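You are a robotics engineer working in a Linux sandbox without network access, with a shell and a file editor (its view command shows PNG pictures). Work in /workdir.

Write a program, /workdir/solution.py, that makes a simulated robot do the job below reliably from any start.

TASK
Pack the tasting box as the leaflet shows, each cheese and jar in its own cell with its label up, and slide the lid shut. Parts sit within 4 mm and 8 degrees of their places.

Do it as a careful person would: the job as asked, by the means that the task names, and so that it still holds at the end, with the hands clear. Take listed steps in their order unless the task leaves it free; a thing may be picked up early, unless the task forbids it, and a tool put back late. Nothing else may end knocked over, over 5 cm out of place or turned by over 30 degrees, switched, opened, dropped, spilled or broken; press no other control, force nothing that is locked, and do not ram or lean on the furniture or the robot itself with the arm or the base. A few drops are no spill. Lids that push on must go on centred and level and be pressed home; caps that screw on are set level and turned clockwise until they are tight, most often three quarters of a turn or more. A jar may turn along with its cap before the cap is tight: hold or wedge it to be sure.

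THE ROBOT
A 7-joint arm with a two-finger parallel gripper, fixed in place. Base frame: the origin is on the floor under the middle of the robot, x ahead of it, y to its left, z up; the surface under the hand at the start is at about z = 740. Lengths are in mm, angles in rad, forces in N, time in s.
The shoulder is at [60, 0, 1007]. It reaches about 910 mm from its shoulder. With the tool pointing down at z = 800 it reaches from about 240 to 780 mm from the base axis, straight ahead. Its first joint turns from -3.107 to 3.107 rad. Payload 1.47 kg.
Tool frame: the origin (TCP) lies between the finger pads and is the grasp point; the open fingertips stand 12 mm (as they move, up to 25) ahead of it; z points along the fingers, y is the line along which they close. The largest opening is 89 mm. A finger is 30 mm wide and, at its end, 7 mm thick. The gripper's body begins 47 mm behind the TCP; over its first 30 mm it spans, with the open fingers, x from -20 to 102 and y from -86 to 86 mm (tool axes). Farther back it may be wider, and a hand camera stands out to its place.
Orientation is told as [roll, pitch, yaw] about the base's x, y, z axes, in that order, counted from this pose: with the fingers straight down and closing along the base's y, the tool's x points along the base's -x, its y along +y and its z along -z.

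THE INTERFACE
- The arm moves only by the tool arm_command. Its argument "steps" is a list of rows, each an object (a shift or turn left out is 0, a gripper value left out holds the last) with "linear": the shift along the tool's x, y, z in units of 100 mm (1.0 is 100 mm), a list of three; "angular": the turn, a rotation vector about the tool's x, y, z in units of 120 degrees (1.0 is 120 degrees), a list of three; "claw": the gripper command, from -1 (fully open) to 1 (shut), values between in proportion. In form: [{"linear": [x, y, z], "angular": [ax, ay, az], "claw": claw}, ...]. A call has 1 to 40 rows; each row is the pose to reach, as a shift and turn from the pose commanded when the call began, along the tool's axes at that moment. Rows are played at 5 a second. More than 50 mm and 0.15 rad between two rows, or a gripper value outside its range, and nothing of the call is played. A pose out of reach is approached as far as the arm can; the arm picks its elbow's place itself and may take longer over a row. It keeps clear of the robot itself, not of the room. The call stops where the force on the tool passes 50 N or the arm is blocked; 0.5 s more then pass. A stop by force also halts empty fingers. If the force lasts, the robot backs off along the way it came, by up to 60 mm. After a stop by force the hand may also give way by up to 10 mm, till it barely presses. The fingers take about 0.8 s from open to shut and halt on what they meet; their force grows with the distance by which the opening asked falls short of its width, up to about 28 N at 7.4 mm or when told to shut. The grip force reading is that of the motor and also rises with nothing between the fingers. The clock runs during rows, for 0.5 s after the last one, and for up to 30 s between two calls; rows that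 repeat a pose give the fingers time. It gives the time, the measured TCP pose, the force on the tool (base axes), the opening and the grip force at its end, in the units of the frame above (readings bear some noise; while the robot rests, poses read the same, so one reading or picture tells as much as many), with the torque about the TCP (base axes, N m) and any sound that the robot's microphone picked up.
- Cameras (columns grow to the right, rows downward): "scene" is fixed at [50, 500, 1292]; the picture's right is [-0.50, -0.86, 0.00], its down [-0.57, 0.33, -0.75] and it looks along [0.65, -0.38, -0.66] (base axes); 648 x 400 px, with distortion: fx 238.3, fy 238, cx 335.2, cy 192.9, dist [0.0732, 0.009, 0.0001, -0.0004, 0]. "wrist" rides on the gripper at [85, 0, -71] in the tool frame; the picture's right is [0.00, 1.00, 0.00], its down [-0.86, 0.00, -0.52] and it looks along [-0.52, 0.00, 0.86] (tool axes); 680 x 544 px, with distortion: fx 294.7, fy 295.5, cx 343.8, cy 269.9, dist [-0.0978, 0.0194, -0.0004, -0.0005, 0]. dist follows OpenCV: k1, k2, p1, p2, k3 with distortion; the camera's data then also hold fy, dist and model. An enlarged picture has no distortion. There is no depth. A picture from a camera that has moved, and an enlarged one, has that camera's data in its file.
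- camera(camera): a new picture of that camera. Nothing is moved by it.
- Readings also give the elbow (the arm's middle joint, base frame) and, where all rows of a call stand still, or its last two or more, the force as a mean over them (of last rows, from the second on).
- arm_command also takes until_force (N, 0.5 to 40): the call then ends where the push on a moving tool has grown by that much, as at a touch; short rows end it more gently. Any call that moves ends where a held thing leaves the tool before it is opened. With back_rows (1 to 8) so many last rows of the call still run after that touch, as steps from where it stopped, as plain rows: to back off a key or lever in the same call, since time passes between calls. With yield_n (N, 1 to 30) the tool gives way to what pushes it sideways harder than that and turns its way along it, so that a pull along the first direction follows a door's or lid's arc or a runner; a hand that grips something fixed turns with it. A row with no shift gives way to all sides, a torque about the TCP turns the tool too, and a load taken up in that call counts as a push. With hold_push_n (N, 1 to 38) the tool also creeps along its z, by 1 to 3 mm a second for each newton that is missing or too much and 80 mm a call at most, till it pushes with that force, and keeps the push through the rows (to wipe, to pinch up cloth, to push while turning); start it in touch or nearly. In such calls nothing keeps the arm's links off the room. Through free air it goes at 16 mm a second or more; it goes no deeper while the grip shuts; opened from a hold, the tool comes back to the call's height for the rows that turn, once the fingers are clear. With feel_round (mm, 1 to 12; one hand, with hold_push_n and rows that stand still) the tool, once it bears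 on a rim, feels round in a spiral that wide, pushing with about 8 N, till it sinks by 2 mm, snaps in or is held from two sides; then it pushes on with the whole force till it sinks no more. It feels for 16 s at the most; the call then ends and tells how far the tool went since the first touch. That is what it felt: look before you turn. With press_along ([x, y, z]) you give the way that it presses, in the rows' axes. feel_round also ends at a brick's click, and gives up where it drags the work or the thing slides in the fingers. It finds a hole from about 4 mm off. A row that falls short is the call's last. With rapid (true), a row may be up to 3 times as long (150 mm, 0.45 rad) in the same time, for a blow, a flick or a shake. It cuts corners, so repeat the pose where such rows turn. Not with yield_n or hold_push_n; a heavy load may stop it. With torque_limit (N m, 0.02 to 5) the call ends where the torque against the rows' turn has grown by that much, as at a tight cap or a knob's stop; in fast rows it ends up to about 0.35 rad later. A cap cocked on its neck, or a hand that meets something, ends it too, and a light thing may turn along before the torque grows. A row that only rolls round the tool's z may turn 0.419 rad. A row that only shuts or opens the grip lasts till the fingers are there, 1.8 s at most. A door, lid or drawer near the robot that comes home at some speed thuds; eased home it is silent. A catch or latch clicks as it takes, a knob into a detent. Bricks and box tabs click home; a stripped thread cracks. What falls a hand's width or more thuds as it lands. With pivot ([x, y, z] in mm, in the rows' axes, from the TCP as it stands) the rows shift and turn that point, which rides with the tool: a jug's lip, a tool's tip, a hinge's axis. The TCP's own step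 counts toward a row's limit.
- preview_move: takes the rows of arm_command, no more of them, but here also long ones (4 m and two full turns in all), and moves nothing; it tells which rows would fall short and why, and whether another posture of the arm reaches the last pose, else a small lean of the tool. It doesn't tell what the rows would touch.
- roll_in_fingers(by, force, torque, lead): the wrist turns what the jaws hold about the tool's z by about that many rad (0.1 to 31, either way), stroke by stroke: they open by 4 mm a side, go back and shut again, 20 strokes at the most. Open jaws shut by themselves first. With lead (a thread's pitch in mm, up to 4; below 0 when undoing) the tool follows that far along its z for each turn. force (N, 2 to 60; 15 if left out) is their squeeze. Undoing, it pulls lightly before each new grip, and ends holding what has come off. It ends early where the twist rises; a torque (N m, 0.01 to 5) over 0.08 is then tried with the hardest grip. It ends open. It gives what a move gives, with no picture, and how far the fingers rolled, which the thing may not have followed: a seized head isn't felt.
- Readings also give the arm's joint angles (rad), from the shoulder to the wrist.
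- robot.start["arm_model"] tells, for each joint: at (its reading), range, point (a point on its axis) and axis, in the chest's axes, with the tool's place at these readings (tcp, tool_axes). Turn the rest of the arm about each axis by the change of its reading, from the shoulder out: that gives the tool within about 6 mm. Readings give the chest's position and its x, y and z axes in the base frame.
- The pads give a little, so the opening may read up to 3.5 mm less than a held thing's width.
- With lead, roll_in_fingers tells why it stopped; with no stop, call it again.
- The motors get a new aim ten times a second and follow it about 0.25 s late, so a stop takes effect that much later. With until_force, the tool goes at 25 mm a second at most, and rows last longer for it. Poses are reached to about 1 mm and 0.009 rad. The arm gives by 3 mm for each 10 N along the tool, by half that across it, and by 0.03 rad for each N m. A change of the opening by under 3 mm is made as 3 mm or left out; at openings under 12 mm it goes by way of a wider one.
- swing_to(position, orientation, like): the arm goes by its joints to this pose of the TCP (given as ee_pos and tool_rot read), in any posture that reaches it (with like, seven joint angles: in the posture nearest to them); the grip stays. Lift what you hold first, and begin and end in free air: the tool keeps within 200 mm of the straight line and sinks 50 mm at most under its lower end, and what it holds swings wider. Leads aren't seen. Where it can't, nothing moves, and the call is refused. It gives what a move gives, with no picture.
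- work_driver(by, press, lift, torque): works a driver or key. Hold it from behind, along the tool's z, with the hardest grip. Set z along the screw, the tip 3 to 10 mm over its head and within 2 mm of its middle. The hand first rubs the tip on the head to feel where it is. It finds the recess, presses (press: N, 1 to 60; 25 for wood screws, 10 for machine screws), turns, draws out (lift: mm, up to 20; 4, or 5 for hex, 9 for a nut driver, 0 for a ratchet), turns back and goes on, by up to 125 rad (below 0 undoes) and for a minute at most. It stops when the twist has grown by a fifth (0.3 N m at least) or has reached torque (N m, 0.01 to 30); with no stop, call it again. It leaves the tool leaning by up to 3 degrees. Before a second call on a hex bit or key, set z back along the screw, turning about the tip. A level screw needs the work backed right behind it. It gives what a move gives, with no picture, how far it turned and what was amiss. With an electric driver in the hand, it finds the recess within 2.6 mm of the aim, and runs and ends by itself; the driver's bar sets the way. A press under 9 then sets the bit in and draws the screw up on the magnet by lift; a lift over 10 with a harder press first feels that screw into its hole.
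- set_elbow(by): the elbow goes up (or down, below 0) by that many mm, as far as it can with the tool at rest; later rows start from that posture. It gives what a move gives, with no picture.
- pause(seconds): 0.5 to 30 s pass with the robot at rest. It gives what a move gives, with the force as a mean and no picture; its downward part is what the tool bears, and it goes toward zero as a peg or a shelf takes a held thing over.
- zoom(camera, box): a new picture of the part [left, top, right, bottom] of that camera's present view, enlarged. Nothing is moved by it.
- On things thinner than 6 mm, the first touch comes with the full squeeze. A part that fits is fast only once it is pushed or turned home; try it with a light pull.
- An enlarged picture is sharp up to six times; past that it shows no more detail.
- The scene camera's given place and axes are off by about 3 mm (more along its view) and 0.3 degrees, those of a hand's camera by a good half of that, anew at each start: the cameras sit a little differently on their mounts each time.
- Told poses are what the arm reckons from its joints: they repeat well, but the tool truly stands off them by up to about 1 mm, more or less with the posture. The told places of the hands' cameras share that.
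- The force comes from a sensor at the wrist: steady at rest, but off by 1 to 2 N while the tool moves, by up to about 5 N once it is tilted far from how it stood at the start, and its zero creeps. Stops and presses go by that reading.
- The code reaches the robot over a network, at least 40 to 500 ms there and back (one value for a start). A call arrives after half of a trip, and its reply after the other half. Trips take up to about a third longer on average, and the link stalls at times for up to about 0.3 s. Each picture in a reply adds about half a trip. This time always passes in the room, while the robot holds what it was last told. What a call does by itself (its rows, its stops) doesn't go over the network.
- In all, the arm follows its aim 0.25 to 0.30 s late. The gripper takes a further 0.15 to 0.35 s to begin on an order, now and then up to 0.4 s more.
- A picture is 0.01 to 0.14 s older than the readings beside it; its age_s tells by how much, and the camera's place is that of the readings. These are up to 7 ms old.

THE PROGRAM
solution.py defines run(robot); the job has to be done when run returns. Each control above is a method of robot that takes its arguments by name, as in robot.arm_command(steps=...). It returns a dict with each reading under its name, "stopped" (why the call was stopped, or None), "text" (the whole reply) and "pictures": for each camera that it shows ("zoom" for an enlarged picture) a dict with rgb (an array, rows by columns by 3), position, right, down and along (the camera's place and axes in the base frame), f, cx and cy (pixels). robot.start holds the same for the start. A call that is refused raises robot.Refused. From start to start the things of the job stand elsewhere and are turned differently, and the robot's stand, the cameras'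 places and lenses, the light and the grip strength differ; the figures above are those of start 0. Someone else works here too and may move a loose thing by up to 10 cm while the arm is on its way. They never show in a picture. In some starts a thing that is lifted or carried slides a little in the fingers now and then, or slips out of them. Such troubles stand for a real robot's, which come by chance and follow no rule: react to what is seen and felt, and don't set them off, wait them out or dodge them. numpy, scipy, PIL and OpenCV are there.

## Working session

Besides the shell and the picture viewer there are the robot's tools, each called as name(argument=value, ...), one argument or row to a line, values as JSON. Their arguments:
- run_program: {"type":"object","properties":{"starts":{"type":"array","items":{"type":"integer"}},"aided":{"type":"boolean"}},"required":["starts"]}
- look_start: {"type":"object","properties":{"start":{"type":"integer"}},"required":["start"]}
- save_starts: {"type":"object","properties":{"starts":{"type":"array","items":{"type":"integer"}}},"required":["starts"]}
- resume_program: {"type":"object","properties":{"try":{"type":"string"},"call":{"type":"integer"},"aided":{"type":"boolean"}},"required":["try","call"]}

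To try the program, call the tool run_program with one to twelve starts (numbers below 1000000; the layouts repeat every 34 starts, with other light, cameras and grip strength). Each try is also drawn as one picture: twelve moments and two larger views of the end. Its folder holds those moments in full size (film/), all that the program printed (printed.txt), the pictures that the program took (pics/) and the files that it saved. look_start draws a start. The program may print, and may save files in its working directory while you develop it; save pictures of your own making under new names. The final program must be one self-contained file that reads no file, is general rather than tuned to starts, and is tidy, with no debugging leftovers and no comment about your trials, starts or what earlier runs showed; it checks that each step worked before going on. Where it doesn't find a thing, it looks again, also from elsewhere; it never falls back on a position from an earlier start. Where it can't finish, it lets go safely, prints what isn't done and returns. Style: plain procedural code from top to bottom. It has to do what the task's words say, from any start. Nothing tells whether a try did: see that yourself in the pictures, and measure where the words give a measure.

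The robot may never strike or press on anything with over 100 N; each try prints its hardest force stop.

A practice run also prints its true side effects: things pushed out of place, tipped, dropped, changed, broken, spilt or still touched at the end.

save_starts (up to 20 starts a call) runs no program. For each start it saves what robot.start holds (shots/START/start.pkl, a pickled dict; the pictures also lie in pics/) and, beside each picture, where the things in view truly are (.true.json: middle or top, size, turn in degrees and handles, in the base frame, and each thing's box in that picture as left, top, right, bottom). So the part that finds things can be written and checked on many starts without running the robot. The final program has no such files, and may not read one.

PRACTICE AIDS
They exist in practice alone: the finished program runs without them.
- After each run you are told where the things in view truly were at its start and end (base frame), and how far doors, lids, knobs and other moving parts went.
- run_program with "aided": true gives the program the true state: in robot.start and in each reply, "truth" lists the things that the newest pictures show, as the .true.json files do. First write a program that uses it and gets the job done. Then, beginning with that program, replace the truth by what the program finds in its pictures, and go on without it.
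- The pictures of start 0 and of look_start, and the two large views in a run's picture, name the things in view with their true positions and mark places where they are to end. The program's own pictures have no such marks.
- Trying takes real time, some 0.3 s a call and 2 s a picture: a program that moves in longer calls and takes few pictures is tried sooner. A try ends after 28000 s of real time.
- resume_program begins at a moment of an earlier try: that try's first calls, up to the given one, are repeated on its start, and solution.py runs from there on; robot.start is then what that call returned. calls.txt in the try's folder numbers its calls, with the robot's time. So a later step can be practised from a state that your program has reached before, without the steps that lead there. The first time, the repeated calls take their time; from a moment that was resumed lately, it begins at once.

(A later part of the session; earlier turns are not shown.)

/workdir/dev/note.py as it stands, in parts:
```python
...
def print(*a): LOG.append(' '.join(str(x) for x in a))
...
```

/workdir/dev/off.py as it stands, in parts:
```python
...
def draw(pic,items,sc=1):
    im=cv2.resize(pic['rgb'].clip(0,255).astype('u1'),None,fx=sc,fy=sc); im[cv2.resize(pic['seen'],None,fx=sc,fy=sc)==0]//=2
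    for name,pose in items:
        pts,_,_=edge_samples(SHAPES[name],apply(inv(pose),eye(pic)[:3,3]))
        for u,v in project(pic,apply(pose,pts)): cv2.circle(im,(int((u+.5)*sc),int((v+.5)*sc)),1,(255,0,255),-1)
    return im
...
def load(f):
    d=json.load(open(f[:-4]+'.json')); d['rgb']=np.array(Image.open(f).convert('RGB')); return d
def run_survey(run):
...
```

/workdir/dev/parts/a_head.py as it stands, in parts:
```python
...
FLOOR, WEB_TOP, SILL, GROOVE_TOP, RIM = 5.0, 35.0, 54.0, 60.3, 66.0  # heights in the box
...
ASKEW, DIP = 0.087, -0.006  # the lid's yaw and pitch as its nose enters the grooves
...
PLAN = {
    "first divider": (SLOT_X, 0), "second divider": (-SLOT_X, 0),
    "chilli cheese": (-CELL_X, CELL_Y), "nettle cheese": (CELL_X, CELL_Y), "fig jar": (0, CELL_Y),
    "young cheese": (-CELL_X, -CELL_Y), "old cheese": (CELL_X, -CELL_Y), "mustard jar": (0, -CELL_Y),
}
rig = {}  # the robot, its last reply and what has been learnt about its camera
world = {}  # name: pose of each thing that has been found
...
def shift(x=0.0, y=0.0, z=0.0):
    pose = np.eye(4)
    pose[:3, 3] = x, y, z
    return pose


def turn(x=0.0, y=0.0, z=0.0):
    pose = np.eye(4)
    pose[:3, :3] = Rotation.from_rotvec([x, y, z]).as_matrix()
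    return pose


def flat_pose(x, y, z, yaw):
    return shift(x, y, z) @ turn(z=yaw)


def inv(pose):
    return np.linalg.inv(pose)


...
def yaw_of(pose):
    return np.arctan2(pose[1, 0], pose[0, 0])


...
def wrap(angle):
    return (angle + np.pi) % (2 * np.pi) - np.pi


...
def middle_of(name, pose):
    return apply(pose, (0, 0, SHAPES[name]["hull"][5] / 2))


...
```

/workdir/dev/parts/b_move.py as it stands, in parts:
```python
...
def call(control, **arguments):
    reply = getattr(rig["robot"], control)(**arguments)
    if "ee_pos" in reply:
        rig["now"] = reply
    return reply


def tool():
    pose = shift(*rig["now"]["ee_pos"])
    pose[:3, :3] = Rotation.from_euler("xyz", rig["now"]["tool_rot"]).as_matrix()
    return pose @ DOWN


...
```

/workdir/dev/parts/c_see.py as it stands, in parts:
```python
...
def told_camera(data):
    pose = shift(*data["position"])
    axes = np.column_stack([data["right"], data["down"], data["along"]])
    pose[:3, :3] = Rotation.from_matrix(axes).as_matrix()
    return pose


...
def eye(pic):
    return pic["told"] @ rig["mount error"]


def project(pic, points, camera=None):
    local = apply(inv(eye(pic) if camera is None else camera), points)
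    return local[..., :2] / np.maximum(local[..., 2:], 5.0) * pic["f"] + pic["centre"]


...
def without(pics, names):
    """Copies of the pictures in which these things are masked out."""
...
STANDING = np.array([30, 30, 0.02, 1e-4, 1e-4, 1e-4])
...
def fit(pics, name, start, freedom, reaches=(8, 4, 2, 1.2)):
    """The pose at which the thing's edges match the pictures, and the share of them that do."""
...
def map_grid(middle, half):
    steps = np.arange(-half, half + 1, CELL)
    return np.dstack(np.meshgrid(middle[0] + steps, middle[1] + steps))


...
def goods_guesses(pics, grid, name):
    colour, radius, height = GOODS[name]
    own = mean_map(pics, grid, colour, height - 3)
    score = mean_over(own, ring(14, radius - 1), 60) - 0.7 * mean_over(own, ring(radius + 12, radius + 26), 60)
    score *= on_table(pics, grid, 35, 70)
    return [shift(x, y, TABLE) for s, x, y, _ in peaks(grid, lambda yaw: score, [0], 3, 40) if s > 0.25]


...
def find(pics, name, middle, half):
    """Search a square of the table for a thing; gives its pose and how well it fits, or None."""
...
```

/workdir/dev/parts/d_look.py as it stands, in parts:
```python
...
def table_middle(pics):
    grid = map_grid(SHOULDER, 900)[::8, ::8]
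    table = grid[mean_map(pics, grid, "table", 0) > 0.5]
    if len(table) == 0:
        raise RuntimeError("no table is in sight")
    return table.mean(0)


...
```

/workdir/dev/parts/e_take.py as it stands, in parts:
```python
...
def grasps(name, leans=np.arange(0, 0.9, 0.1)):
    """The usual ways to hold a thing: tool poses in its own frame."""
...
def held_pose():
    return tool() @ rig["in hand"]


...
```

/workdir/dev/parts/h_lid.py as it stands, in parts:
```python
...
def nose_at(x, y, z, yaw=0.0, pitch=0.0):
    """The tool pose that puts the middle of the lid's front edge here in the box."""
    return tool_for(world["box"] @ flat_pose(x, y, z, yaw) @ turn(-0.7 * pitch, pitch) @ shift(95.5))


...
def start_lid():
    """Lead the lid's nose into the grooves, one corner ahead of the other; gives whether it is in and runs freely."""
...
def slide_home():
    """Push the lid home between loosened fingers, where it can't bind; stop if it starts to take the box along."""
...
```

```bash
cd /workdir; cat dev/parts/g_pack.py; cat dev/off.py dev/note.py dev/build.py dev/l.sh dev/log.sh dev/pics.py dev/sub.py
```

```text
# ---------------------------------------------------------------- packing

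def place_of(name):
    return world["box"] @ shift(*PLAN[name], FLOOR)


def seat_yaw(name):
    """The held part's yaw in the box that leaves the hand the most room."""
    if name in DIVIDERS:
        points = hand_points(14)
        seats = {yaw: tool_for(place_of(name) @ turn(z=yaw)) for yaw in (0, np.pi)}
        return max(seats, key=lambda yaw: min(spare([seats[yaw], raised(seats[yaw], 75)]), 20)
                   + 3 * min(gap_to("box", apply(seats[yaw], points), True).min(), 2) - abs(polar(seats[yaw])[3]))
    stance = best_stance(name)
    if "cheese" in name:
        stance = min(stances(name), key=lambda stance: abs(inv(stance @ DOWN)[0, 3] - rig["in hand"][0, 3]))
    return yaw_of(stance) - split_lean(inv(rig["in hand"]))[1]


def box_stands(pic):
    """Measure the box; gives whether it is still where it was."""
    before = world["box"]
    return spot("box", [pic]) and apart(before, world["box"]) < 5 and angle_between(before, world["box"]) < 0.05


def hover(name):
    """Bring the held part over its place; gives its yaw in the box, or None if it has to be fetched anew."""
    for _ in range(5):
        yaw = seat_yaw(name)
        goal = tool_for(raised(place_of(name), 78) @ turn(z=yaw))
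        if spare([goal, raised(goal, -78)]) < -8:
            break
        travel(goal)
        if not still_held():
            return None
        if box_stands(photo()):
            return yaw
        view_box()
        if not still_held():
            return None
    set_on_table()
    return None


def height_in_box():
    return held_pose()[2, 3] - TABLE - FLOOR


def lower_divider(name, yaw, attempt):
    """Askew between the walls, then straight and down into its slot; gives whether it got far enough to let go.

    As it straightens it centres the loose box on itself, so only the slot's place along the box has to be aimed at.
    """
    seat = place_of(name) @ turn(z=yaw)
    settle(tool_for(seat @ flat_pose(0, 0, 70, 0.42)))
    if line(tool_for(seat @ flat_pose(0, 0, 44, 0.42)), 5, 0, until_force=4):
        return False
    line(tool_for(raised(seat, 42)), 4)
    if not spot("box", [photo()]):
        return False
    aside = (0, 1.3, -1.3)[attempt % 3]
    seat = place_of(name) @ shift(aside, (inv(place_of(name)) @ held_pose())[1, 3]) @ turn(z=yaw)
    settle(tool_for(raised(seat, 41)))
    line(tool_for(raised(seat, -1.5)), 3, until_force=8)
    note("divider down", inv(place_of(name)) @ held_pose())
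    return still_held() and height_in_box() < 27


def lower_goods(name, yaw):
    """Down to the floor of its cell, or till the fingertips reach the dividers; gives whether it may be let go.

    A cheese then slides the last bit down between the opening pads.
    """
    seat = place_of(name) @ turn(z=yaw)
    tips = apply(tool_for(seat), (0, 0, finger_tip(opening())))[2] - TABLE
    height = max(WEB_TOP + 0.8 - tips, -0.3)
    settle(tool_for(raised(seat, 68)))
    line(tool_for(raised(seat, height)), 5, until_force=4)
    note("goods down", inv(place_of(name)) @ held_pose())
    return still_held() and height_in_box() < height + 12


def press_divider(name, yaw):
    """Press a divider home with the fingertips; gives whether it ends level with the long one."""
    top = world["box"] @ upright(*PLAN[name], WEB_TOP + finger_tip(0), yaw)
    line(raised(top, 45), 15, 3, width=0)
    line(raised(top, -3), 4, until_force=12)
    note("pressed", inv(top) @ tool())
    level = tool()[2, 3] < top[2, 3] + 1.5
    line(raised(top, 75), 15, 2, width=40)
    return level


def deliver(name):
    """Put the held part in its place, or back on the table if it won't go in."""
    for attempt in range(6 if name in DIVIDERS else 2):
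        yaw = hover(name)
        if yaw is None:
            return
        if lower_divider(name, yaw, attempt) if name in DIVIDERS else lower_goods(name, yaw):
            proud, hand_yaw = height_in_box() > 1.5, split_lean(inv(world["box"]) @ tool())[1]
            let_go(place_of(name) @ turn(z=yaw), 60 if name in GOODS else 85)
            if name in DIVIDERS and proud and not press_divider(name, hand_yaw):
                rig["lost"].add(name)
            return
        if not still_held():
            return
        line(raised(rig["aim"], max(78 - height_in_box(), 0)), 8)
    if still_held():
        set_on_table()


def misplaced_by(name, pic):
    """How far a part sits from its place, as a share of what is allowed; infinite if it doesn't show there."""
    start = place_of(name) @ turn(z=yaw_of(inv(world["box"]) @ world[name]))
    starts = [start @ turn(z=yaw) for yaw in ((0, 0.12, -0.12) if name in DIVIDERS else (0,))]
    pics = without([pic], set(rig["packed"]) & set(GOODS) if name in DIVIDERS else [])
    pose, quality = best_of(fit(pics, name, start, freedom_at(name, start)) for start in starts)
    off = inv(place_of(name)) @ pose
    note(f"sits {name} q {quality:.2f}", off)
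    if quality < 0.45:
        return np.inf
    world[name] = pose
    if name in GOODS:
        return np.hypot(*off[:2, 3]) / 4
    return max(abs(off[0, 3]) / 4, abs(wrap(2 * yaw_of(off))) / np.radians(16))


def tipping(name):
    """How a divider that lies flat on a wall tips as slanting fingers close on its faces."""
    up = np.round(world[name][2, 0]) * (abs(world[name][2, 0]) > 0.98)
    return shift(-2 * up, 0, 11) @ turn(y=0.44 * up) @ shift(2 * up, 0, -11)


def face_grasp(name):
    if tilt_of(tipping(name)) > 0:
        return best_grasp(name, [tipping(name) @ shift(z=4) @ hold for hold in grasps(name, [0])])
    return first_found(best_grasp(name, [shift(z=less) @ hold for hold in grasps(name)]) for less in (0, 6))


def span(name):
    """The width of a fallen divider seen from above."""
    rise = abs(world[name][2, 2])
    return DIVIDER[5] * np.sqrt(1 - rise ** 2) + grip_width(name) * rise


def edge_grasp(name):
    """A grasp of a fallen divider across its width: well round an end that juts out, else level with its lower side."""
    pose, width = world[name], span(name)
    depth = min(15 * abs(pose[2, 2]) + 2 * abs(pose[2, 0]), 8) - 0.6
    yaws = np.arctan2(pose[1, 1], pose[0, 1]) + np.array([0, np.pi])

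    def holds(along, deeper):
        x, y, z = apply(pose, (0, along, 15))
        return [inv(pose) @ hold_at(flat_pose(x, y, z - depth - deeper + 16 * abs(np.sin(lean)), yaw), width, lean)
                for yaw in yaws for lean in (0, 0.15, -0.15, 0.3, -0.3)]

    spots = [holds(68, 3) + holds(-68, 3), holds(0, 0), holds(48, 0) + holds(-48, 0), holds(25, 0) + holds(-25, 0)]
    return first_found(best_grasp(name, choice, width) for choice in spots)


def lay_on_wall(name):
    """Lay a divider that is held by its edges on a wall of the box, its top edge outward, to take it by its faces."""
    lying = shift(z=RIM + 2) @ turn(x=-np.pi / 2) @ turn(z=np.sign(rig["in hand"][2, 0]) * np.pi / 2) @ shift(z=-15)
    walls = [turn(z=yaw) @ shift(x, 66) for yaw in (0, np.pi) for x in (0, 35, -35)] + [turn(z=np.pi / 2) @ shift(0, 96)]

    def merit(wall):
        place = world[name] = world["box"] @ wall @ lying
        hold = face_grasp(name)
        if hold is None:
            return -np.inf
        room = min(spare([tool_for(place), place @ hold]), polar(place @ hold @ shift(z=-300))[0] - 220)
        return min(room, 40) - 0.05 * apart(place, tool())

    wall = max(walls, key=merit)
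    travel(tool_for(raised(world["box"] @ wall @ lying, 70)))
    if still_held() and box_stands(photo()):
        set_down(world["box"] @ wall @ lying)
    elif still_held():
        view_box()
        if still_held():
            set_on_table(held_pose())


def packing_grasp(name):
    """The grasp with which a part goes into the box; goods are held square by their tops."""
    if name in DIVIDERS:
        return face_grasp(name)
    if fallen(name, world[name]):
        return None
    level = 33.5 if "jar" in name else WEB_TOP - FLOOR + 0.8 if in_box(name) else 28.0
    yaws = np.arange(8) * np.pi / 4 + np.pi / 8 if "cheese" in name else round_yaws(name) - yaw_of(world[name])
    along = -inv(best_stance(name))[0, 3]

    def grasp(offsets, least):
        seats = [turn(z=yaw) @ shift(offset, 0, level) for yaw in yaws for offset in offsets]
        return best_grasp(name, [hold_at(seat, grip_width(name)) for seat in seats], least=least)

    choices = [([along], 0.5)]
    if in_box(name):  # near a wall the fingers have to stand farther off
        choices += [([far, -far], 0.5) for far in (9, 13, 16)] + [([16, -16], -2)]
    return first_found(grasp(*choice) for choice in choices)


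def righting_grasp(name):
    """A grasp of a fallen cheese or jar from which a turn of the wrist brings its top end up."""
    yaws = [yaw for yaw in round_yaws(name) if world[name][:2, 2] @ (np.cos(yaw), np.sin(yaw)) < 0.5]
    return best_grasp(name, round_grasps(name, [RIGHTING_LEAN], yaws)) if fallen(name, world[name]) else None


def take_anyhow(name):
    """Grip a cheese or jar round its middle, else by its ends if it lies, else just by its upper part."""
    for depth, across in itertools.product((4, -8.5, -12), (0, np.pi / 2)):
        if across and abs(world[name][2, 2]) > 0.3:
            continue
        width, leans = GOODS[name][2] if across else grip_width(name), np.arange(-0.4, 0.9, 0.1)
        if take(name, lambda: best_grasp(name, round_grasps(name, leans, round_yaws(name) + across, depth), width), width):
            return
    raise RuntimeError(f"there is no way to grip the {name}")


def turn_up_divider(name):
    """Bring a fallen divider a step on: from leaning to flat on the table, and from there onto a wall of the box."""
    other = DIVIDERS[1]
    if name != other and not in_box(name) and not fallen(other, world[other]) and face_grasp(other) is not None:
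        world[name], world[other] = world[other], world[name]  # they are alike, and the one that stands may be in the way
        return
    rise = abs(world[name][2, 2])
    if not take(name, lambda: edge_grasp(name), span(name)):
        draw_aside(name)
    elif lift(90):
        if rise < 0.15:
            lay_on_wall(name)
        else:
            set_on_table(held_pose() @ turn(y=0.6 * (rise > 0.9)))


def turn_up_goods(name):
    """Bring a cheese or jar that can't be gripped for packing into a better lie or to a better spot."""
    righting = take(name, lambda: righting_grasp(name))
    if not righting:
        take_anyhow(name)
    attitude = tool() @ turn(y=RIGHTING_TURN * righting) @ rig["in hand"]
    if lift(76 if in_box(name) else 58):
        set_on_table(attitude)


def fetch(name):
    """Lift a part for packing; gives False if it first had to be turned over or moved."""
    if take(name, lambda: packing_grasp(name)):
        if name in DIVIDERS:
            rig["in hand"] = rig["in hand"] @ tipping(name)
        return lift(76 if in_box(name) else 58)
    look_round([])
    if packing_grasp(name) is None:
        (turn_up_divider if name in DIVIDERS else turn_up_goods)(name)
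    return False


def at_place(name):
    off = inv(place_of(name)) @ world[name]
    return np.hypot(*off[:2, 3]) < 12 and abs(off[2, 3]) < 2 and tilt_of(off) < 0.07


def sits_off(name):
    """Find out where a part has got to; gives how far that is from its place, as a share of what is allowed."""
    if at_place(name) and name not in rig["lost"]:
        pic = photo()
        error = misplaced_by(name, pic) if spot("box", [pic]) else np.inf
        if error > 0.7:
            error = misplaced_by(name, view_box())
        if error < np.inf:
            return error
        rig["lost"].add(name)
    if name in rig["lost"]:
        find_again(name)
    return misplaced_by(name, view_box()) if at_place(name) else np.inf


def straighten(name):
    """Push a divider that has been knocked askew square again, from an empty cell into which it juts."""
    askew = wrap(2 * yaw_of(inv(world["box"]) @ world[name]))
    for y in CELL_Y, -CELL_Y:
        side = -np.sign(y * askew)
        spots = [(PLAN[name][0] + side * off, y, z + finger_tip(0)) for off, z in ((28, 100), (28, 29), (9.7, 29))]
        ways = [[world["box"] @ upright(*spot, yaw) for spot in spots] for yaw in (np.pi / 2, -np.pi / 2)]
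        over, beside, against = max(ways, key=spare)
        if spare([over, against]) > 0 and clearance(apply(beside, hand_points(0)), ["box", *DIVIDERS]) > 2:
            grip(0)
            travel(over)
            if not line(beside, 5, until_force=4):
                route([against, against, beside], 3)
            line(over, 15)
            grip(FULL_OPEN)
            return


def square_dividers():
    for name in DIVIDERS:
        if 0.6 < misplaced_by(name, view_box()) < np.inf:
            straighten(name)


def pack(name):
    """Put one part in its place and see that it sits there."""
    for attempt in range(14):
        if not in_box(name):
            make_room(False)
        if fetch(name):
            deliver(name)
        done = sits_off(name) < (0.7 if attempt < 3 else 0.9)
        if done:
            rig["packed"].append(name)
        if attempt > 0 and name in GOODS and (done or not in_box(name)):
            square_dividers()
        if done:
            return
    raise RuntimeError(f"the {name} doesn't stay in its place")


def out_of_place():
    """Look over the packed box, from a second side where in doubt; gives the parts that don't sit right.

    A divider that is hidden by the goods round it can't have left its slot.
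    """
    pic = view_box()
    errors = {name: misplaced_by(name, pic) for name in PLAN}
    doubtful = [name for name in PLAN if errors[name] > 0.8 and (name in GOODS or errors[name] < np.inf)]
    if doubtful:
        travel(min(views_of("box", 215), key=lambda pose: abs(angle_between(pose, tool()) - np.pi / 2)))
        pic = photo_of("box")
        spot("box", [pic])
    return [name for name in doubtful if misplaced_by(name, pic) > 0.9]


def put_right():
    """Pack anew whatever has been pushed out of place; gives the parts that still don't sit right."""
    for _ in range(2):
        amiss = out_of_place()
        if not amiss:
            return []
        for name in [name for name in amiss if name in GOODS]:
            rig["packed"].remove(name)
            if sits_off(name) > 0.8:
                pack(name)
            else:
                rig["packed"].append(name)
        square_dividers()
    return out_of_place()
import pickle,sys,time,glob
exec(''.join(open(f).read() for f in sorted(glob.glob('/workdir/dev/parts/*.py'))))
from PIL import Image
def init(start):
    rig.clear(); world.clear()
    T=shift(*start['ee_pos']); T[:3,:3]=Rotation.from_euler('xyz',start['tool_rot']).as_matrix(); T=T@DOWN
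    rig['mount']=inv(T)@told_camera(start['pictures']['wrist']); rig['mount error']=np.eye(4); rig.update(held=None,packed=[],lost=set(),blocked=[])
def draw(pic,items,sc=1):
    im=cv2.resize(pic['rgb'].clip(0,255).astype('u1'),None,fx=sc,fy=sc); im[cv2.resize(pic['seen'],None,fx=sc,fy=sc)==0]//=2
    for name,pose in items:
        pts,_,_=edge_samples(SHAPES[name],apply(inv(pose),eye(pic)[:3,3]))
        for u,v in project(pic,apply(pose,pts)): cv2.circle(im,(int((u+.5)*sc),int((v+.5)*sc)),1,(255,0,255),-1)
    return im
TN={'box':'open tasting box','lid':'sliding box lid','leaflet':'leaflet','first divider':'cross divider','second divider':'cross divider'}
def truth_err(truth,name,pose):
    c=[t for t in truth if t['name']==TN.get(name) or (name in GOODS and name.split()[0] in t['name'])]
    if not c or pose is None: return None
    if name=='leaflet':
        P=pose@inv(SHEET); t=c[0]; return apply(inv(P),t['centre']).round(0), round(np.degrees(wrap(yaw_of(P)-np.radians(t['yaw']))),1)
    h=SHAPES[name]['hull']; m=apply(pose,[0,0,h[5]/2]); t=min(c,key=lambda t:np.linalg.norm(m-t['centre']))
    dy=np.degrees(wrap(yaw_of(pose)-np.radians(t['yaw'])))
    if name in DIVIDERS: dy=(dy+90)%180-90
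    if name in GOODS: dy=0
    return (m-t['centre']).round(1),round(float(dy),1),round(float(np.degrees(tilt_of(pose))-t['tilt']),1)
import json
def load(f):
    d=json.load(open(f[:-4]+'.json')); d['rgb']=np.array(Image.open(f).convert('RGB')); return d
def run_survey(run):
    fs=sorted(glob.glob(f'/workdir/runs/{run}/pics/*.png'),key=lambda f:int(f.split('/')[-1].split('_')[0]))
    d0=load(f'/workdir/runs/{run}/pics/000_wrist.png')
    rig.clear(); world.clear(); rig.update(held=None,packed=[],lost=set(),blocked=[]); rig['mount error']=np.eye(4)
    m=np.eye(4); m[:3,3]=85,0,-71; m[:3,:3]=Rotation.from_matrix(np.array([[0,1,0],[-.86,0,-.52],[-.52,0,.86]]).T).as_matrix(); rig['mount']=m
    out=[]
    for f in fs:
        if '/000_' in f: continue
        if 'zoom' in f: break
        d=load(f)
        if d['position'][2]<1150: break
        out.append(prepare(d,88.8))
    return out
import pickle
def note(t='',pose=None):
    r=rig['now']; print(f"[{r['clock']:.0f}]",t,'' if pose is None else (pose[:3,3].round(1).tolist(),np.degrees(Rotation.from_matrix(pose[:3,:3]).as_euler('xyz')).round(2).tolist()),'|F',*r['wrist_force'],'T',*r['wrist_torque'],'w',r['gripper_width'],r['finger_force'],(r['stopped'] or '')[:60],[l for l in r['text'].split('\n') if 'sound' in l or 'hear' in l] or '')

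_print=print
LOG=[]
def print(*a): LOG.append(' '.join(str(x) for x in a))
_run=run
def run(robot):
    try: _run(robot)
    except Exception:
        import traceback; LOG.append('CRASH '+traceback.format_exc()[-900:])
    open('log.txt','w').write('\n'.join(LOG)+'\n')
    _print(*[l.split('|F')[0][:900 if 'CRASH' in l else 110] for l in LOG if any(k in l for k in('LOST','FAILED','done','CRASH','Stopped','is packed'))],sep='\n')
import sys,glob
s=''.join(open(f).read() for f in sorted(glob.glob('/workdir/dev/parts/*.py')))
for f in sys.argv[1:]: s+='\n\n'+open(f).read()
open('/workdir/solution.py','w').write(s); compile(s,'s','exec')
#!/bin/bash
/workdir/dev/log.sh $1 '.' ${3:-125} | grep -v "^\[[0-9]*\] stop touch" | grep -v "spot box q 0.[789]" | grep -v "sits .* q 0.[5-9].*(\[-\?[01]\.[0-9], -\?[01]\." | grep -v "goods down (\[-\?0\.[0-9], -\?0" | grep -E "${2:-.}"
#!/bin/bash
# log.sh RUN [grep pattern]
sed 's/|F.*//; s/stopped in row \([0-9]*\): the force on the tool changed.*/touch row \1/' /workdir/runs/$1/log.txt | grep -E "${2:-.}" | cut -c1-${3:-150}
import glob,sys
def pics(run):
    """[(call, time, file)]"""
    fs=sorted(f for f in glob.glob(f'/workdir/runs/{run}/pics/*.png') if '/000_' not in f)
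    fs.sort(key=lambda f:int(f.split('/')[-1].split('_')[0]))
    cs=[l.split() for l in open(f'/workdir/runs/{run}/calls.txt') if l.split()[-1] in('camera','zoom')]
    cs=cs[len(cs)-len(fs):]
    return [(int(c[0]),float(c[1]),f) for c,f in zip(cs,fs)]
def at(run,t): return min(pics(run),key=lambda p:abs(p[1]-t))[2]
if __name__=='__main__':
    # pics.py RUN l,t,r,b cols width t1 t2 ...
    from PIL import Image, ImageDraw
    run=sys.argv[1]; box=eval(sys.argv[2]); cols=int(sys.argv[3]); w=int(sys.argv[4]); ts=[float(t) for t in sys.argv[5:]]
    h=int(w*(box[3]-box[1])/(box[2]-box[0]))
    W=Image.new('RGB',(cols*w,h*((len(ts)+cols-1)//cols)))
    for k,t in enumerate(ts):
        f=at(run,t); im=Image.open(f).convert('RGB')
        if 'zoom' not in f: im=im.crop(box)
        im=im.resize((w,h),Image.LANCZOS); ImageDraw.Draw(im).text((3,3),f'{t:.0f} '+f.split('/')[-1],fill=(255,255,0)); W.paste(im,(w*(k%cols),h*(k//cols)))
    W.save('/workdir/dev/m.png')
def sub(f,a,b,c=1):
    p='/workdir/dev/parts/'+f+'.py'; s=open(p).read(); assert a in s,(f,a); open(p,'w').write(s.replace(a,b,c))
def redo(f,name,new):
    """replace a top-level function"""
    import re
    p='/workdir/dev/parts/'+f+'.py'; s=open(p).read()
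    m=re.search(r'^def '+name+r'\(.*?(?=^\S|\Z)',s[:],re.S|re.M) 
    i=s.index('def '+name+'('); m=re.search(r'\n\n\n(?=\S)|\n\Z',s[i:]); j=i+m.start()
    if new.strip(): s=s[:i]+new.strip('\n')+s[j:]
    else: s=s[:i].rstrip('\n')+s[j:]
    open(p,'w').write(s)
```

```bash
cd /workdir; for s in 33 41; do echo == $s; dev/log.sh 043_start$s . 150 | tail -22; done; cat > dev/t1.py <<'EOF'
exec(open('dev/off.py').read())
def note(*a): pass
for run in sys.argv[1:]:
    pics=run_survey(run); print(run,len(pics))
    found=[]
    for name in ["box","leaflet","lid",*PLAN]:
        rest=without(pics,found)
        pose,q=find(rest,name,table_middle(pics),750)
        print(name,round(q,2),pose[:3,3].round(0),round(np.degrees(yaw_of(pose))))
        world[name]=pose; found.append(name)
    pickle.dump(dict(world),open(f'dev/w_{run}.pkl','wb'))
EOF
python3 dev/t1.py 043_start33 043_start41
```

```text
== 33
[70] elbow [-1.038, 0.492, 2.037, 1.536, -0.447, 1.817, 0.393] -> [0.539, -0.124, 0.005, 1.56, 0.002, 1.709, -0.003]  
[83] spot box q 0.95 moved 3.9 ([484.2, 258.8, 739.8], [0.0, -0.0, -89.82]) 
[88] spot box q 0.76 moved 4.0 ([482.1, 255.4, 739.8], [0.0, -0.0, -89.78]) 
[93] spot box q 0.87 moved 3.5 ([485.0, 253.5, 739.8], [0.0, -0.0, -89.84]) 
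[93] calibrated [2.3, -1.4, -1.9] rms 0.25 n 4  
[93] take first divider [664.93, 0.74, 786.56, -0.88, -0.0, -0.0]  
[137] divider down ([-0.0, 0.5, -0.4], [0.12, 0.11, 179.8]) 
[142] sits first divider q 0.98 ([-0.3, -1.5, 0.0], [-0.0, -0.0, 179.79]) 
[142] take second divider [710.26, 0.8, 787.44, -0.93, -0.08, -0.06]  
[188] divider down ([-0.2, -0.3, -0.3], [0.01, -0.0, 179.82]) 
[193] sits second divider q 1.00 ([-0.3, -0.2, 0.0], [0.0, 0.0, 179.84]) 
Stopped: there is no way to grip the chilli cheese.
Not done: the chilli cheese is not in its place; the nettle cheese is not in its place; the fig jar is not in its place; the young cheese is not in it
== 41
[71] calibrated [-0.2, 0.3, 0.6] rms 0.24 n 4  
[71] take first divider [615.76, 0.65, 786.56, -0.61, 0.0, 0.0]  
[78] spot first divider q 1.00 moved 4.2 ([524.8, 375.7, 746.0], [0.0, -0.0, 92.59]) 
[115] divider down ([-0.4, 0.5, -0.1], [0.11, -0.23, 179.82]) 
[120] sits first divider q 0.96 ([-0.5, 0.5, 0.0], [0.0, -0.0, 179.86]) 
[120] take second divider [584.15, 0.57, 786.56, -0.47, 0.0, 0.0]  
[125] spot second divider q 1.00 moved 3.6 ([527.2, 316.0, 746.0], [0.0, 0.0, 92.6]) 
[134] between second divider q 1.00 ([0.2, -3.1, -0.0], [0.0, -0.0, -0.06]) 
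[159] stop touch row 13
[159] divider down ([-0.1, 0.6, 13.3], [-0.06, 0.11, -179.7]) 
[169] pressed ([0.6, 0.2, -0.2], [-0.0, 0.0, 0.0]) 
[171] sits second divider q 0.98 ([0.6, -0.0, 0.0], [-0.0, 0.0, -179.52]) 
Stopped: there is no way to grip the chilli cheese.
Not done: the chilli cheese is not in its place; the nettle cheese is not in its place; the fig jar is not in its place; the young cheese is not in it
043_start33 5
box 0.6 [485. 259. 740.] -90
leaflet 0.63 [686. 254. 740.] -83
lid 0.83 [436. -50. 748.] -34
first divider 0.77 [573. 445. 746.] 82
second divider 0.73 [581. 505. 746.] 82
chilli cheese 0.77 [ 980. -326.  740.] 0
nettle cheese 0.68 [342. 181. 740.] 0
fig jar 0.65 [338. 402. 740.] 0
young cheese 0.66 [430. 496. 740.] 0
old cheese 0.59 [402. 592. 740.] 0
mustard jar 0.82 [587. 600. 740.] 0
043_start41 4
box 0.68 [635.  89. 740.] -108
leaflet 0.67 [791. 146. 740.] -89
lid 0.78 [ 618. -170.  749.] -178
first divider 0.71 [528. 373. 746.] 92
second divider 0.62 [530. 313. 746.] 95
chilli cheese 1.0 [1051. -352.  740.] 0
nettle cheese 0.69 [412. 309. 740.] 0
fig jar 0.76 [480. 142. 740.] 0
young cheese 0.66 [680. 479. 740.] 0
old cheese 0.53 [414.  19. 740.] 0
mustard jar 0.81 [481. 646. 740.] 0
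```

```bash
cd /workdir; cat > dev/t2.py <<'EOF'
exec(open('dev/off.py').read())
def note(*a): pass
ims=[]
for run in sys.argv[1:]:
    pics=run_survey(run); world.update(pickle.load(open(f'dev/w_{run}.pkl','rb')))
    P=world['chilli cheese']
    for pic in pics:
        u,v=project(pic,middle_of('chilli cheese',P))
        if 0<u<760 and 0<v<620 and pic['seen'][int(v),int(u)]:
            ims.append(draw(pic,[('chilli cheese',P)])); 
    grid=map_grid(table_middle(pics),750)
    for g in goods_guesses(pics,grid,'chilli cheese'):
        p,q=fit(pics,'chilli cheese',g,STANDING,(14,8,4,2)); print(run,g[:2,3],p[:2,3].round(),q)
print(len(ims))
Image.fromarray(np.hstack(ims[:2]) if len(ims)<4 else np.vstack([np.hstack(ims[:2]),np.hstack(ims[2:4])])).save('dev/m.png')
EOF
python3 dev/t2.py 043_start33 043_start41
```

```text
043_start33 [290.91222031 623.87607573] [290. 628.] 0.6111111111111112
043_start33 [ 962.91222031 -327.12392427] [ 980. -326.] 0.7735849056603774
043_start33 [299.91222031 584.87607573] [304. 583.] 0.0625
043_start41 [1052.18108831 -351.1926851 ] [1051. -352.] 1.0
043_start41 [443.18108831 515.8073149 ] [442. 517.] 0.5833333333333334
043_start41 [440.18108831 473.8073149 ] [441. 495.] 0.14583333333333334
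3
```

View /workdir/dev/m.png

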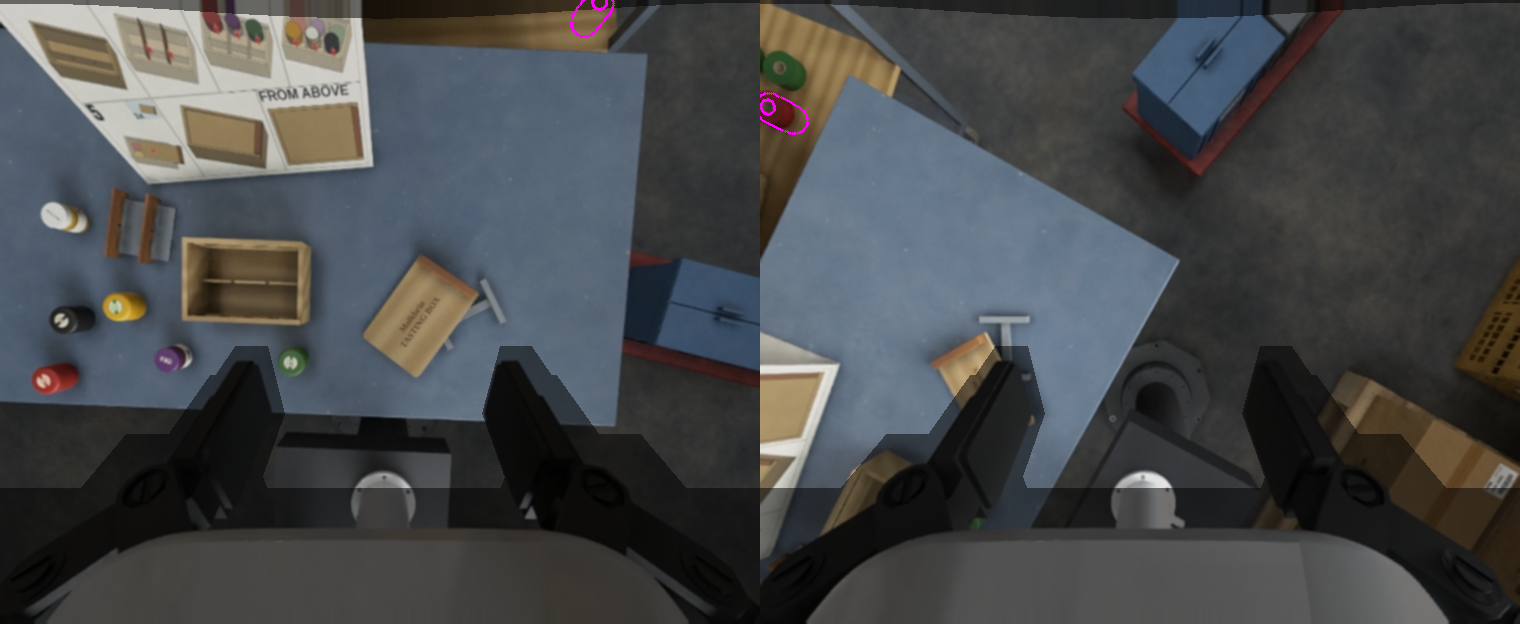

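```bash
cd /workdir; python3 - <<'EOF'
import json,glob,numpy as np,collections
mx=collections.defaultdict(list)
for f in glob.glob('shots/*/pics/*.true.json'):
    d=json.load(open(f)); d=d if isinstance(d,list) else d.get('things',d)
    for t in d:
        c=t.get('centre') or t.get('middle')
        if c: mx[t['name']].append(np.hypot(c[0]-60,c[1]))
for k,v in mx.items(): print(k,round(min(v)),round(max(v)),len(v))
EOF
dev/log.sh 043_start29 . 150 | tail -32
```

```text
open tasting box 296 682 80
cross divider 458 764 160
baby chilli cheese 248 811 80
mini fig jam jar 203 779 80
baby nettle cheese 236 821 80
baby young cheese 211 818 80
mini mustard jar 393 796 80
baby old cheese 213 681 80
sliding box lid 254 871 80
lid rest 286 533 32
leaflet 570 803 24
divider block 471 727 28
[444] sits old cheese q 0.85 ([0.5, -0.3, 0.0], [-0.0, 0.0, 67.41]) 
[444] take mustard jar [655.2, 0.98, 796.97, -0.01, 0.0, -0.0]  
[480] goods down ([-0.1, -0.7, 0.1], [-0.33, 0.23, 34.17]) 
[484] sits mustard jar q 0.83 ([-0.8, -0.2, 0.0], [-0.0, 0.0, 34.26]) 
[486] sits first divider q 0.55 ([-0.0, -0.0, 0.0], [-0.0, 0.0, 179.47]) 
[486] sits second divider q 0.65 ([-0.6, 0.0, -0.0], [-0.0, 0.0, 179.96]) 
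[486] sits chilli cheese q 0.85 ([0.7, 0.7, 0.0], [-0.0, 0.0, 67.4]) 
[486] sits nettle cheese q 0.81 ([-1.8, 0.9, 0.0], [-0.0, -0.0, -22.59]) 
[486] sits fig jar q 0.59 ([-0.6, -1.3, 0.0], [-0.0, 0.0, 34.24]) 
[486] sits young cheese q 0.90 ([0.8, -0.4, 0.0], [0.0, 0.0, 22.64]) 
[486] sits old cheese q 0.88 ([0.6, -0.2, 0.0], [-0.0, 0.0, 67.41]) 
[486] sits mustard jar q 0.87 ([-0.1, -0.3, 0.0], [-0.0, 0.0, 34.26]) 
done packing [-0.5, -0.0, 1.0, 2.0, 1.5, 0.9, 0.6, 0.3]
[489] take lid [465.13, -0.29, 783.44, 1.57, -0.02, -0.0]  
[520] stop touch row 8
[520] laid ([0.9, 1.3, 0.9], [-0.13, -0.23, 0.05]) 
[524] take lid [448.37, 0.2, 837.15, 0.19, 0.0, -0.0]  
[549] nose slid [-0.6, 0.4, -0.2] ([100.5, -6.2, 82.3], [0.11, -0.4, 4.7]) 
[566] entry push 0.55 held down 0.036  
[578] stop touch row 9
[578] laid ([0.1, 1.2, 0.4], [-0.11, 0.17, -0.15]) 
[582] take lid [448.12, 0.2, 837.14, 0.19, -0.0, -0.0]  
[607] nose slid [-0.1, 0.0, -0.2] ([99.4, -6.1, 82.0], [0.11, -0.17, 4.87]) 
[625] entry push -0.20 held down 0.079  
[629] entry second push 0.14  
[636] stroke 7 push 0.41  
[640] stroke -25 push 0.20  
[644] stroke -57 push 0.06  
[647] stroke -89 push 0.02  
[656] spot box q 0.53 moved 2.8 ([470.4, 149.7, 739.6], [0.0, -0.0, -79.51]) 
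[656] lid q 0.97 ([4.0, 1.1, 54.0], [0.0, 0.0, 0.03]) 
The box is packed and shut.
```

```bash
cd /workdir; grep -E "^\[(5[4-9]|6)" runs/043_start29/log.txt | cut -c1-230; python3 -c "
import sys; sys.path.insert(0,'dev'); import pics
print([(c,round(t)) for c,t,f in pics.pics('043_start29') if t>500])"; ls runs/043_start29 runs/043_start29/film; python3 dev/pics.py 043_start29 0,0,680,544 3 560 549 582 593 596 607 656
```

```text
[549] nose slid [-0.6, 0.4, -0.2] ([100.5, -6.2, 82.3], [0.11, -0.4, 4.7]) |F -0.9 0.0 -0.6 T -0.04 -0.16 0.01 w 16.0 27.9  
[566] entry push 0.55 held down 0.036  |F -0.6 -0.3 -1.0 T -0.11 -0.11 -0.02 w 16.0 27.6  
[578] stop stopped in row 9: the force on the tool changed by as much as was asked; the commanded pose now lies on the row's line, as far along as the tool got  |F -1.3 -0.3 0.6 T 0.0 -0.2 0.01 w 16.0 27.8 stopped in row 9: the fo
[578] laid ([0.1, 1.2, 0.4], [-0.11, 0.17, -0.15]) |F -1.3 -0.3 0.6 T 0.0 -0.2 0.01 w 16.0 27.8 stopped in row 9: the force on the tool changed by as much a 
[582] take lid [448.12, 0.2, 837.14, 0.19, -0.0, -0.0]  |F -0.9 0.0 0.0 T 0.0 -0.14 0.01 w 26.0 0.2  
[607] nose slid [-0.1, 0.0, -0.2] ([99.4, -6.1, 82.0], [0.11, -0.17, 4.87]) |F -1.0 0.0 -0.5 T -0.04 -0.17 0.01 w 16.0 28.6  
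[625] entry push -0.20 held down 0.079  |F -0.7 -0.4 -1.3 T -0.1 -0.15 -0.03 w 16.0 27.3  
[629] entry second push 0.14  |F -1.2 -0.4 -0.8 T 0.02 -0.19 0.01 w 16.0 27.7  
[636] stroke 7 push 0.41  |F -1.0 -0.8 -0.1 T 0.09 -0.15 0.02 w 22.1 0.2  
[640] stroke -25 push 0.20  |F -1.1 -0.6 0.0 T 0.09 -0.16 0.01 w 22.1 0.1  
[644] stroke -57 push 0.06  |F -0.8 -0.4 0.2 T 0.06 -0.14 0.01 w 22.1 0.1  
[647] stroke -89 push 0.02  |F -1.0 -0.4 -0.1 T 0.06 -0.16 0.02 w 22.1 0.0  
[656] spot box q 0.53 moved 2.8 ([470.4, 149.7, 739.6], [0.0, -0.0, -79.51]) |F -0.9 -0.3 0.1 T 0.04 -0.14 0.01 w 31.9 0.0  
[656] lid q 0.97 ([4.0, 1.1, 54.0], [0.0, 0.0, 0.03]) |F -0.9 -0.3 0.1 T 0.04 -0.14 0.01 w 31.9 0.0  
[(270, 504), (274, 516), (279, 524), (282, 528), (284, 531), (290, 539), (292, 541), (297, 549), (308, 574), (313, 582), (316, 587), (318, 589), (324, 597), (326, 599), (331, 607), (356, 656)]
runs/043_start29:
calls.txt
film
film.png
leaf.png
log.txt
packed.png
pics
printed.txt
solution.py

runs/043_start29/film:
00_0s.png
01_48s.png
02_79s.png
03_101s.png
04_129s.png
05_165s.png
06_218s.png
07_280s.png
08_355s.png
09_439s.png
10_545s.png
11_657s.png
```

View /workdir/dev/m.png

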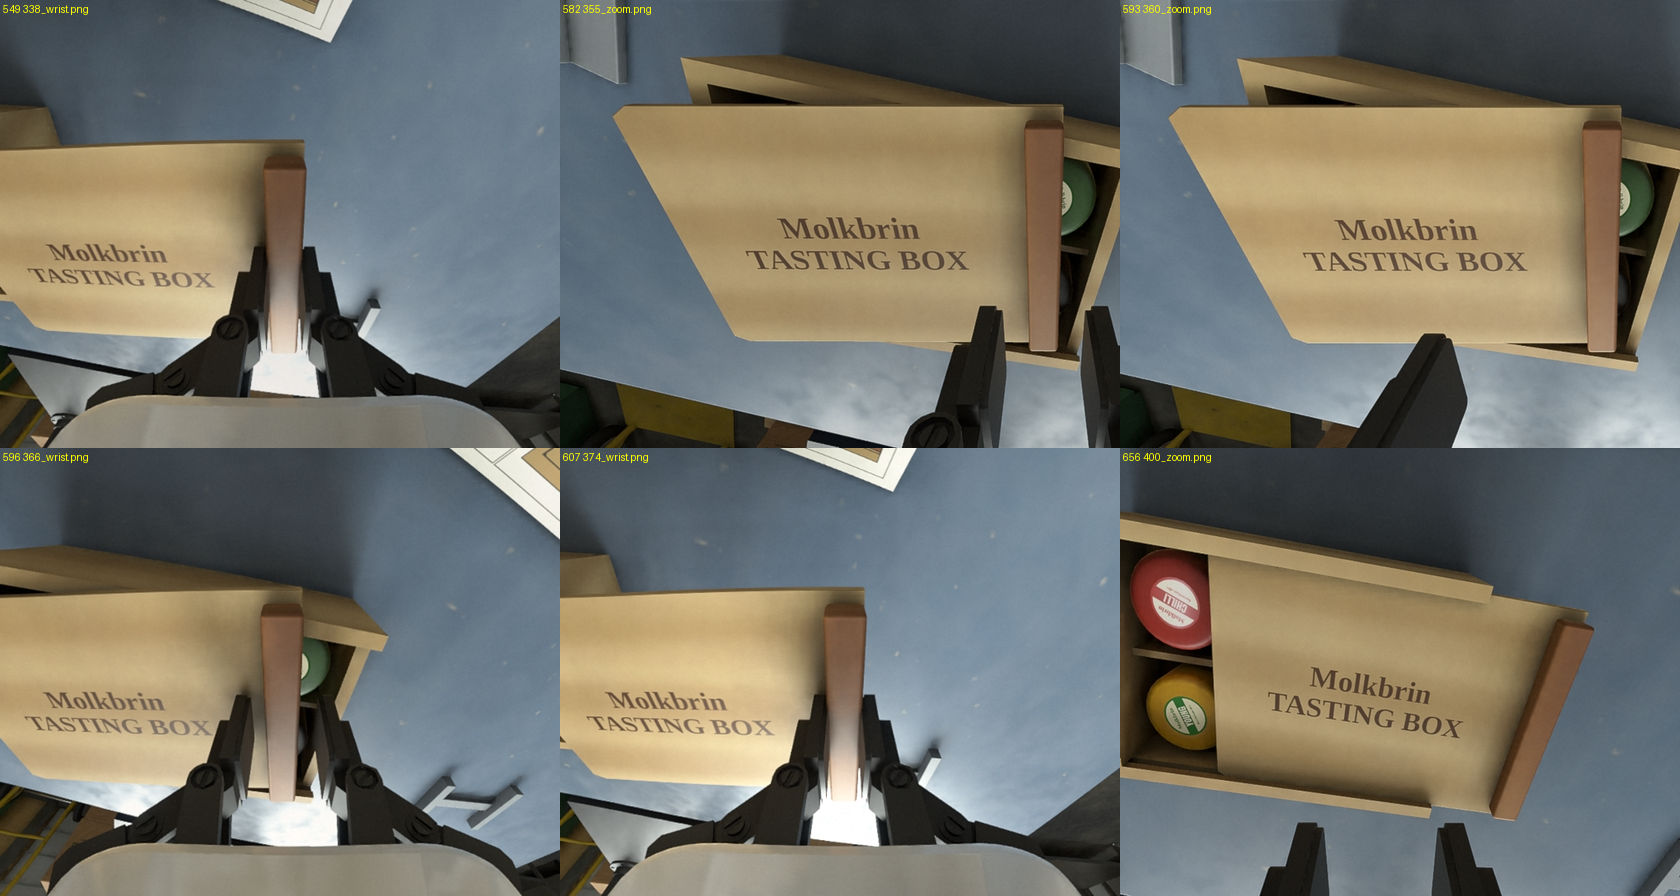

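```bash
cd /workdir; cat dev/x15.py dev/x15a.py; sed -n 318,358p runs/043_start29/calls.txt
```

```text
# resume in the lid phase (fingers open above the packed box)
def _run(robot):
    rig.update(robot=robot,now=robot.start,held=None, packed=[], lost=set(), blocked=[],jams=0); rig["lens"]=call("camera",camera="wrist")["pictures"]["wrist"]
    rig.update({"aim": tool(), "mount": inv(tool()) @ told_camera(rig["lens"]), "mount error": np.eye(4)})
    world['box']=flat_pose(*BOX); world['leaflet']=flat_pose(*LEAF)@SHEET; world['lid']=LID()
    SETUP()
    shut_lid(); print('done')
CAL=(0.9,-0.5,1.0)
BOX=(449.5,89,740,np.radians(100.7)); LEAF=(618,-36,740,np.radians(-88.7))
LID=lambda: world['box']@flat_pose(-25,0,RIM,0.7)
def SETUP():
    global handle_in_hand
    rig['mount error']=shift(*CAL); line(raised(tool(),70),15)
    real=handle_in_hand; n=[0]; keep=[0]
    def fake():
        n[0]+=1; k=(n[0]-1)//2
        if n[0]%2:
            keep[0]=real()
            if k<3:
                grip(21); line(raised(rig['aim'],(7,7.5,5)[k]),3); grip(0)
            return keep[0]
        return keep[0] if k in (1,2) else real()
    handle_in_hand=fake
318 589.0 s zoom
319 591.2 s arm_command
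320 592.3 s arm_command
321 593.5 s arm_command
322 594.6 s arm_command
323 596.8 s arm_command
324 597.0 s camera
325 599.0 s arm_command
326 599.2 s camera
327 603.5 s arm_command
328 604.6 s arm_command
329 605.8 s arm_command
330 606.9 s arm_command
331 607.1 s camera
332 609.0 s pause
333 611.2 s arm_command
334 613.3 s arm_command
335 617.8 s arm_command
336 619.7 s arm_command
337 621.4 s pause
338 622.9 s arm_command
339 624.6 s pause
340 627.5 s arm_command
341 629.3 s pause
342 630.8 s arm_command
343 632.5 s pause
344 634.5 s arm_command
345 636.2 s pause
346 638.1 s arm_command
347 639.8 s pause
348 641.8 s arm_command
349 643.5 s pause
350 645.4 s arm_command
351 647.1 s pause
352 649.5 s arm_command
353 651.0 s arm_command
354 653.6 s arm_command
355 655.6 s arm_command
356 655.8 s zoom
357 657.4 s arm_command
```

```bash
cd /workdir; cat > dev/x16.py <<'EOF'
# resume with the lid held and lined up; prints truth at each feel
def tp(t): 
    P=shift(*t['centre'])@turn(z=np.radians(t['yaw'])); return P
def truth(tag):
    r=rig['robot'].camera(camera='scene'); T={t['name']:t for t in r['truth']}
    b,l=T['open tasting box'],T['sliding box lid']
    B=tp(b)@shift(z=-33); L=tp(l)
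    note(f"{tag} box {(inv(world['box'])@B)[:2,3].round(1).tolist()} {np.degrees(yaw_of(inv(world['box'])@B)):.2f} tilt {l['tilt']} lid mid",inv(B)@L)
_feel=feel
def feel():
    f=_feel(); truth(f"feel {f.round(2)}"); return f
def _run(robot):
    rig.update(robot=robot,now=robot.start,held='lid', packed=[], lost=set(), blocked=[],jams=0); rig["lens"]=call("camera",camera="wrist")["pictures"]["wrist"]
    rig.update({"aim": tool(), "mount": inv(tool()) @ told_camera(rig["lens"]), "mount error": np.eye(4)})
    hold=max(grasps('lid',[0]),key=lambda h:-abs(wrap(yaw_of(tool()@inv(h))-np.radians(-75))))
    rig['in hand']=inv(hold)
    N=shift(99.4,-6.1,82.0); N[:3,:3]=Rotation.from_euler('xyz',[0.11,-0.17,4.87],degrees=True).as_matrix()
    B=held_pose()@shift(-95.5)@inv(N); world['box']=flat_pose(*B[:2,3],740,yaw_of(B)); note('box',B)
    rig['aim']=nose_at(99.5, -7, RIM + 16, ASKEW, DIP)
    note('aim',inv(rig['aim'])@tool())
    print(start_lid()); slide_home(); truth('end'); print('done')
EOF
python3 dev/build.py dev/note.py dev/x16.py
```

```text
(no output)
```

resume_program(
  try="043_start29",
  call=331,
  aided=true,
)

```text
start 29: the program ran to its end; ended at 653 s after 31 calls; force stops 0; side effects: none; picture: runs/044_start29/film.png
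truly, at the start (base frame, mm): open tasting box middle [470.0, 145.0, 773.0], turned -79.0 degrees; cross divider middle [531.0, 422.0, 761.0], turned -97.0 degrees; cross divider middle [524.0, 363.0, 761.0], turned -97.0 degrees; baby chilli cheese middle [399.0, 457.0, 760.0], turned 82.0 degrees; mini fig jam jar middle [531.0, 536.0, 762.0], turned 56.0 degrees; baby nettle cheese middle [288.0, 412.0, 760.0], turned -34.0 degrees; baby young cheese middle [297.0, 181.0, 760.0], turned 104.0 degrees; mini mustard jar middle [423.0, 544.0, 762.0], turned -111.0 degrees; baby old cheese middle [353.0, 316.0, 760.0], turned -1.0 degrees; sliding box lid middle [422.0, -107.0, 758.0], turned -16.0 degrees
truly, at the end (base frame, mm): open tasting box middle [467.0, 171.0, 773.0], turned -79.0 degrees; cross divider middle [473.0, 140.0, 760.0], turned -80.0 degrees; cross divider middle [461.0, 202.0, 760.0], turned -79.0 degrees; baby chilli cheese middle [488.0, 238.0, 765.0], turned 78.0 degrees; mini fig jam jar middle [498.0, 177.0, 767.0], turned 8.0 degrees; baby nettle cheese middle [512.0, 117.0, 765.0], turned -147.0 degrees; baby young cheese middle [424.0, 225.0, 765.0], turned 33.0 degrees; mini mustard jar middle [435.0, 165.0, 767.0], turned -156.0 degrees; baby old cheese middle [448.0, 102.0, 765.0], turned -11.0 degrees; sliding box lid middle [505.0, -31.0, 749.0], turned -80.0 degrees; leaflet middle [750.0, 77.0, 873.0], turned -93.0 degrees; lid rest middle [386.0, -212.0, 747.0], turned -83.0 degrees; divider block middle [527.0, 392.0, 748.0], turned -97.0 degrees
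done
```

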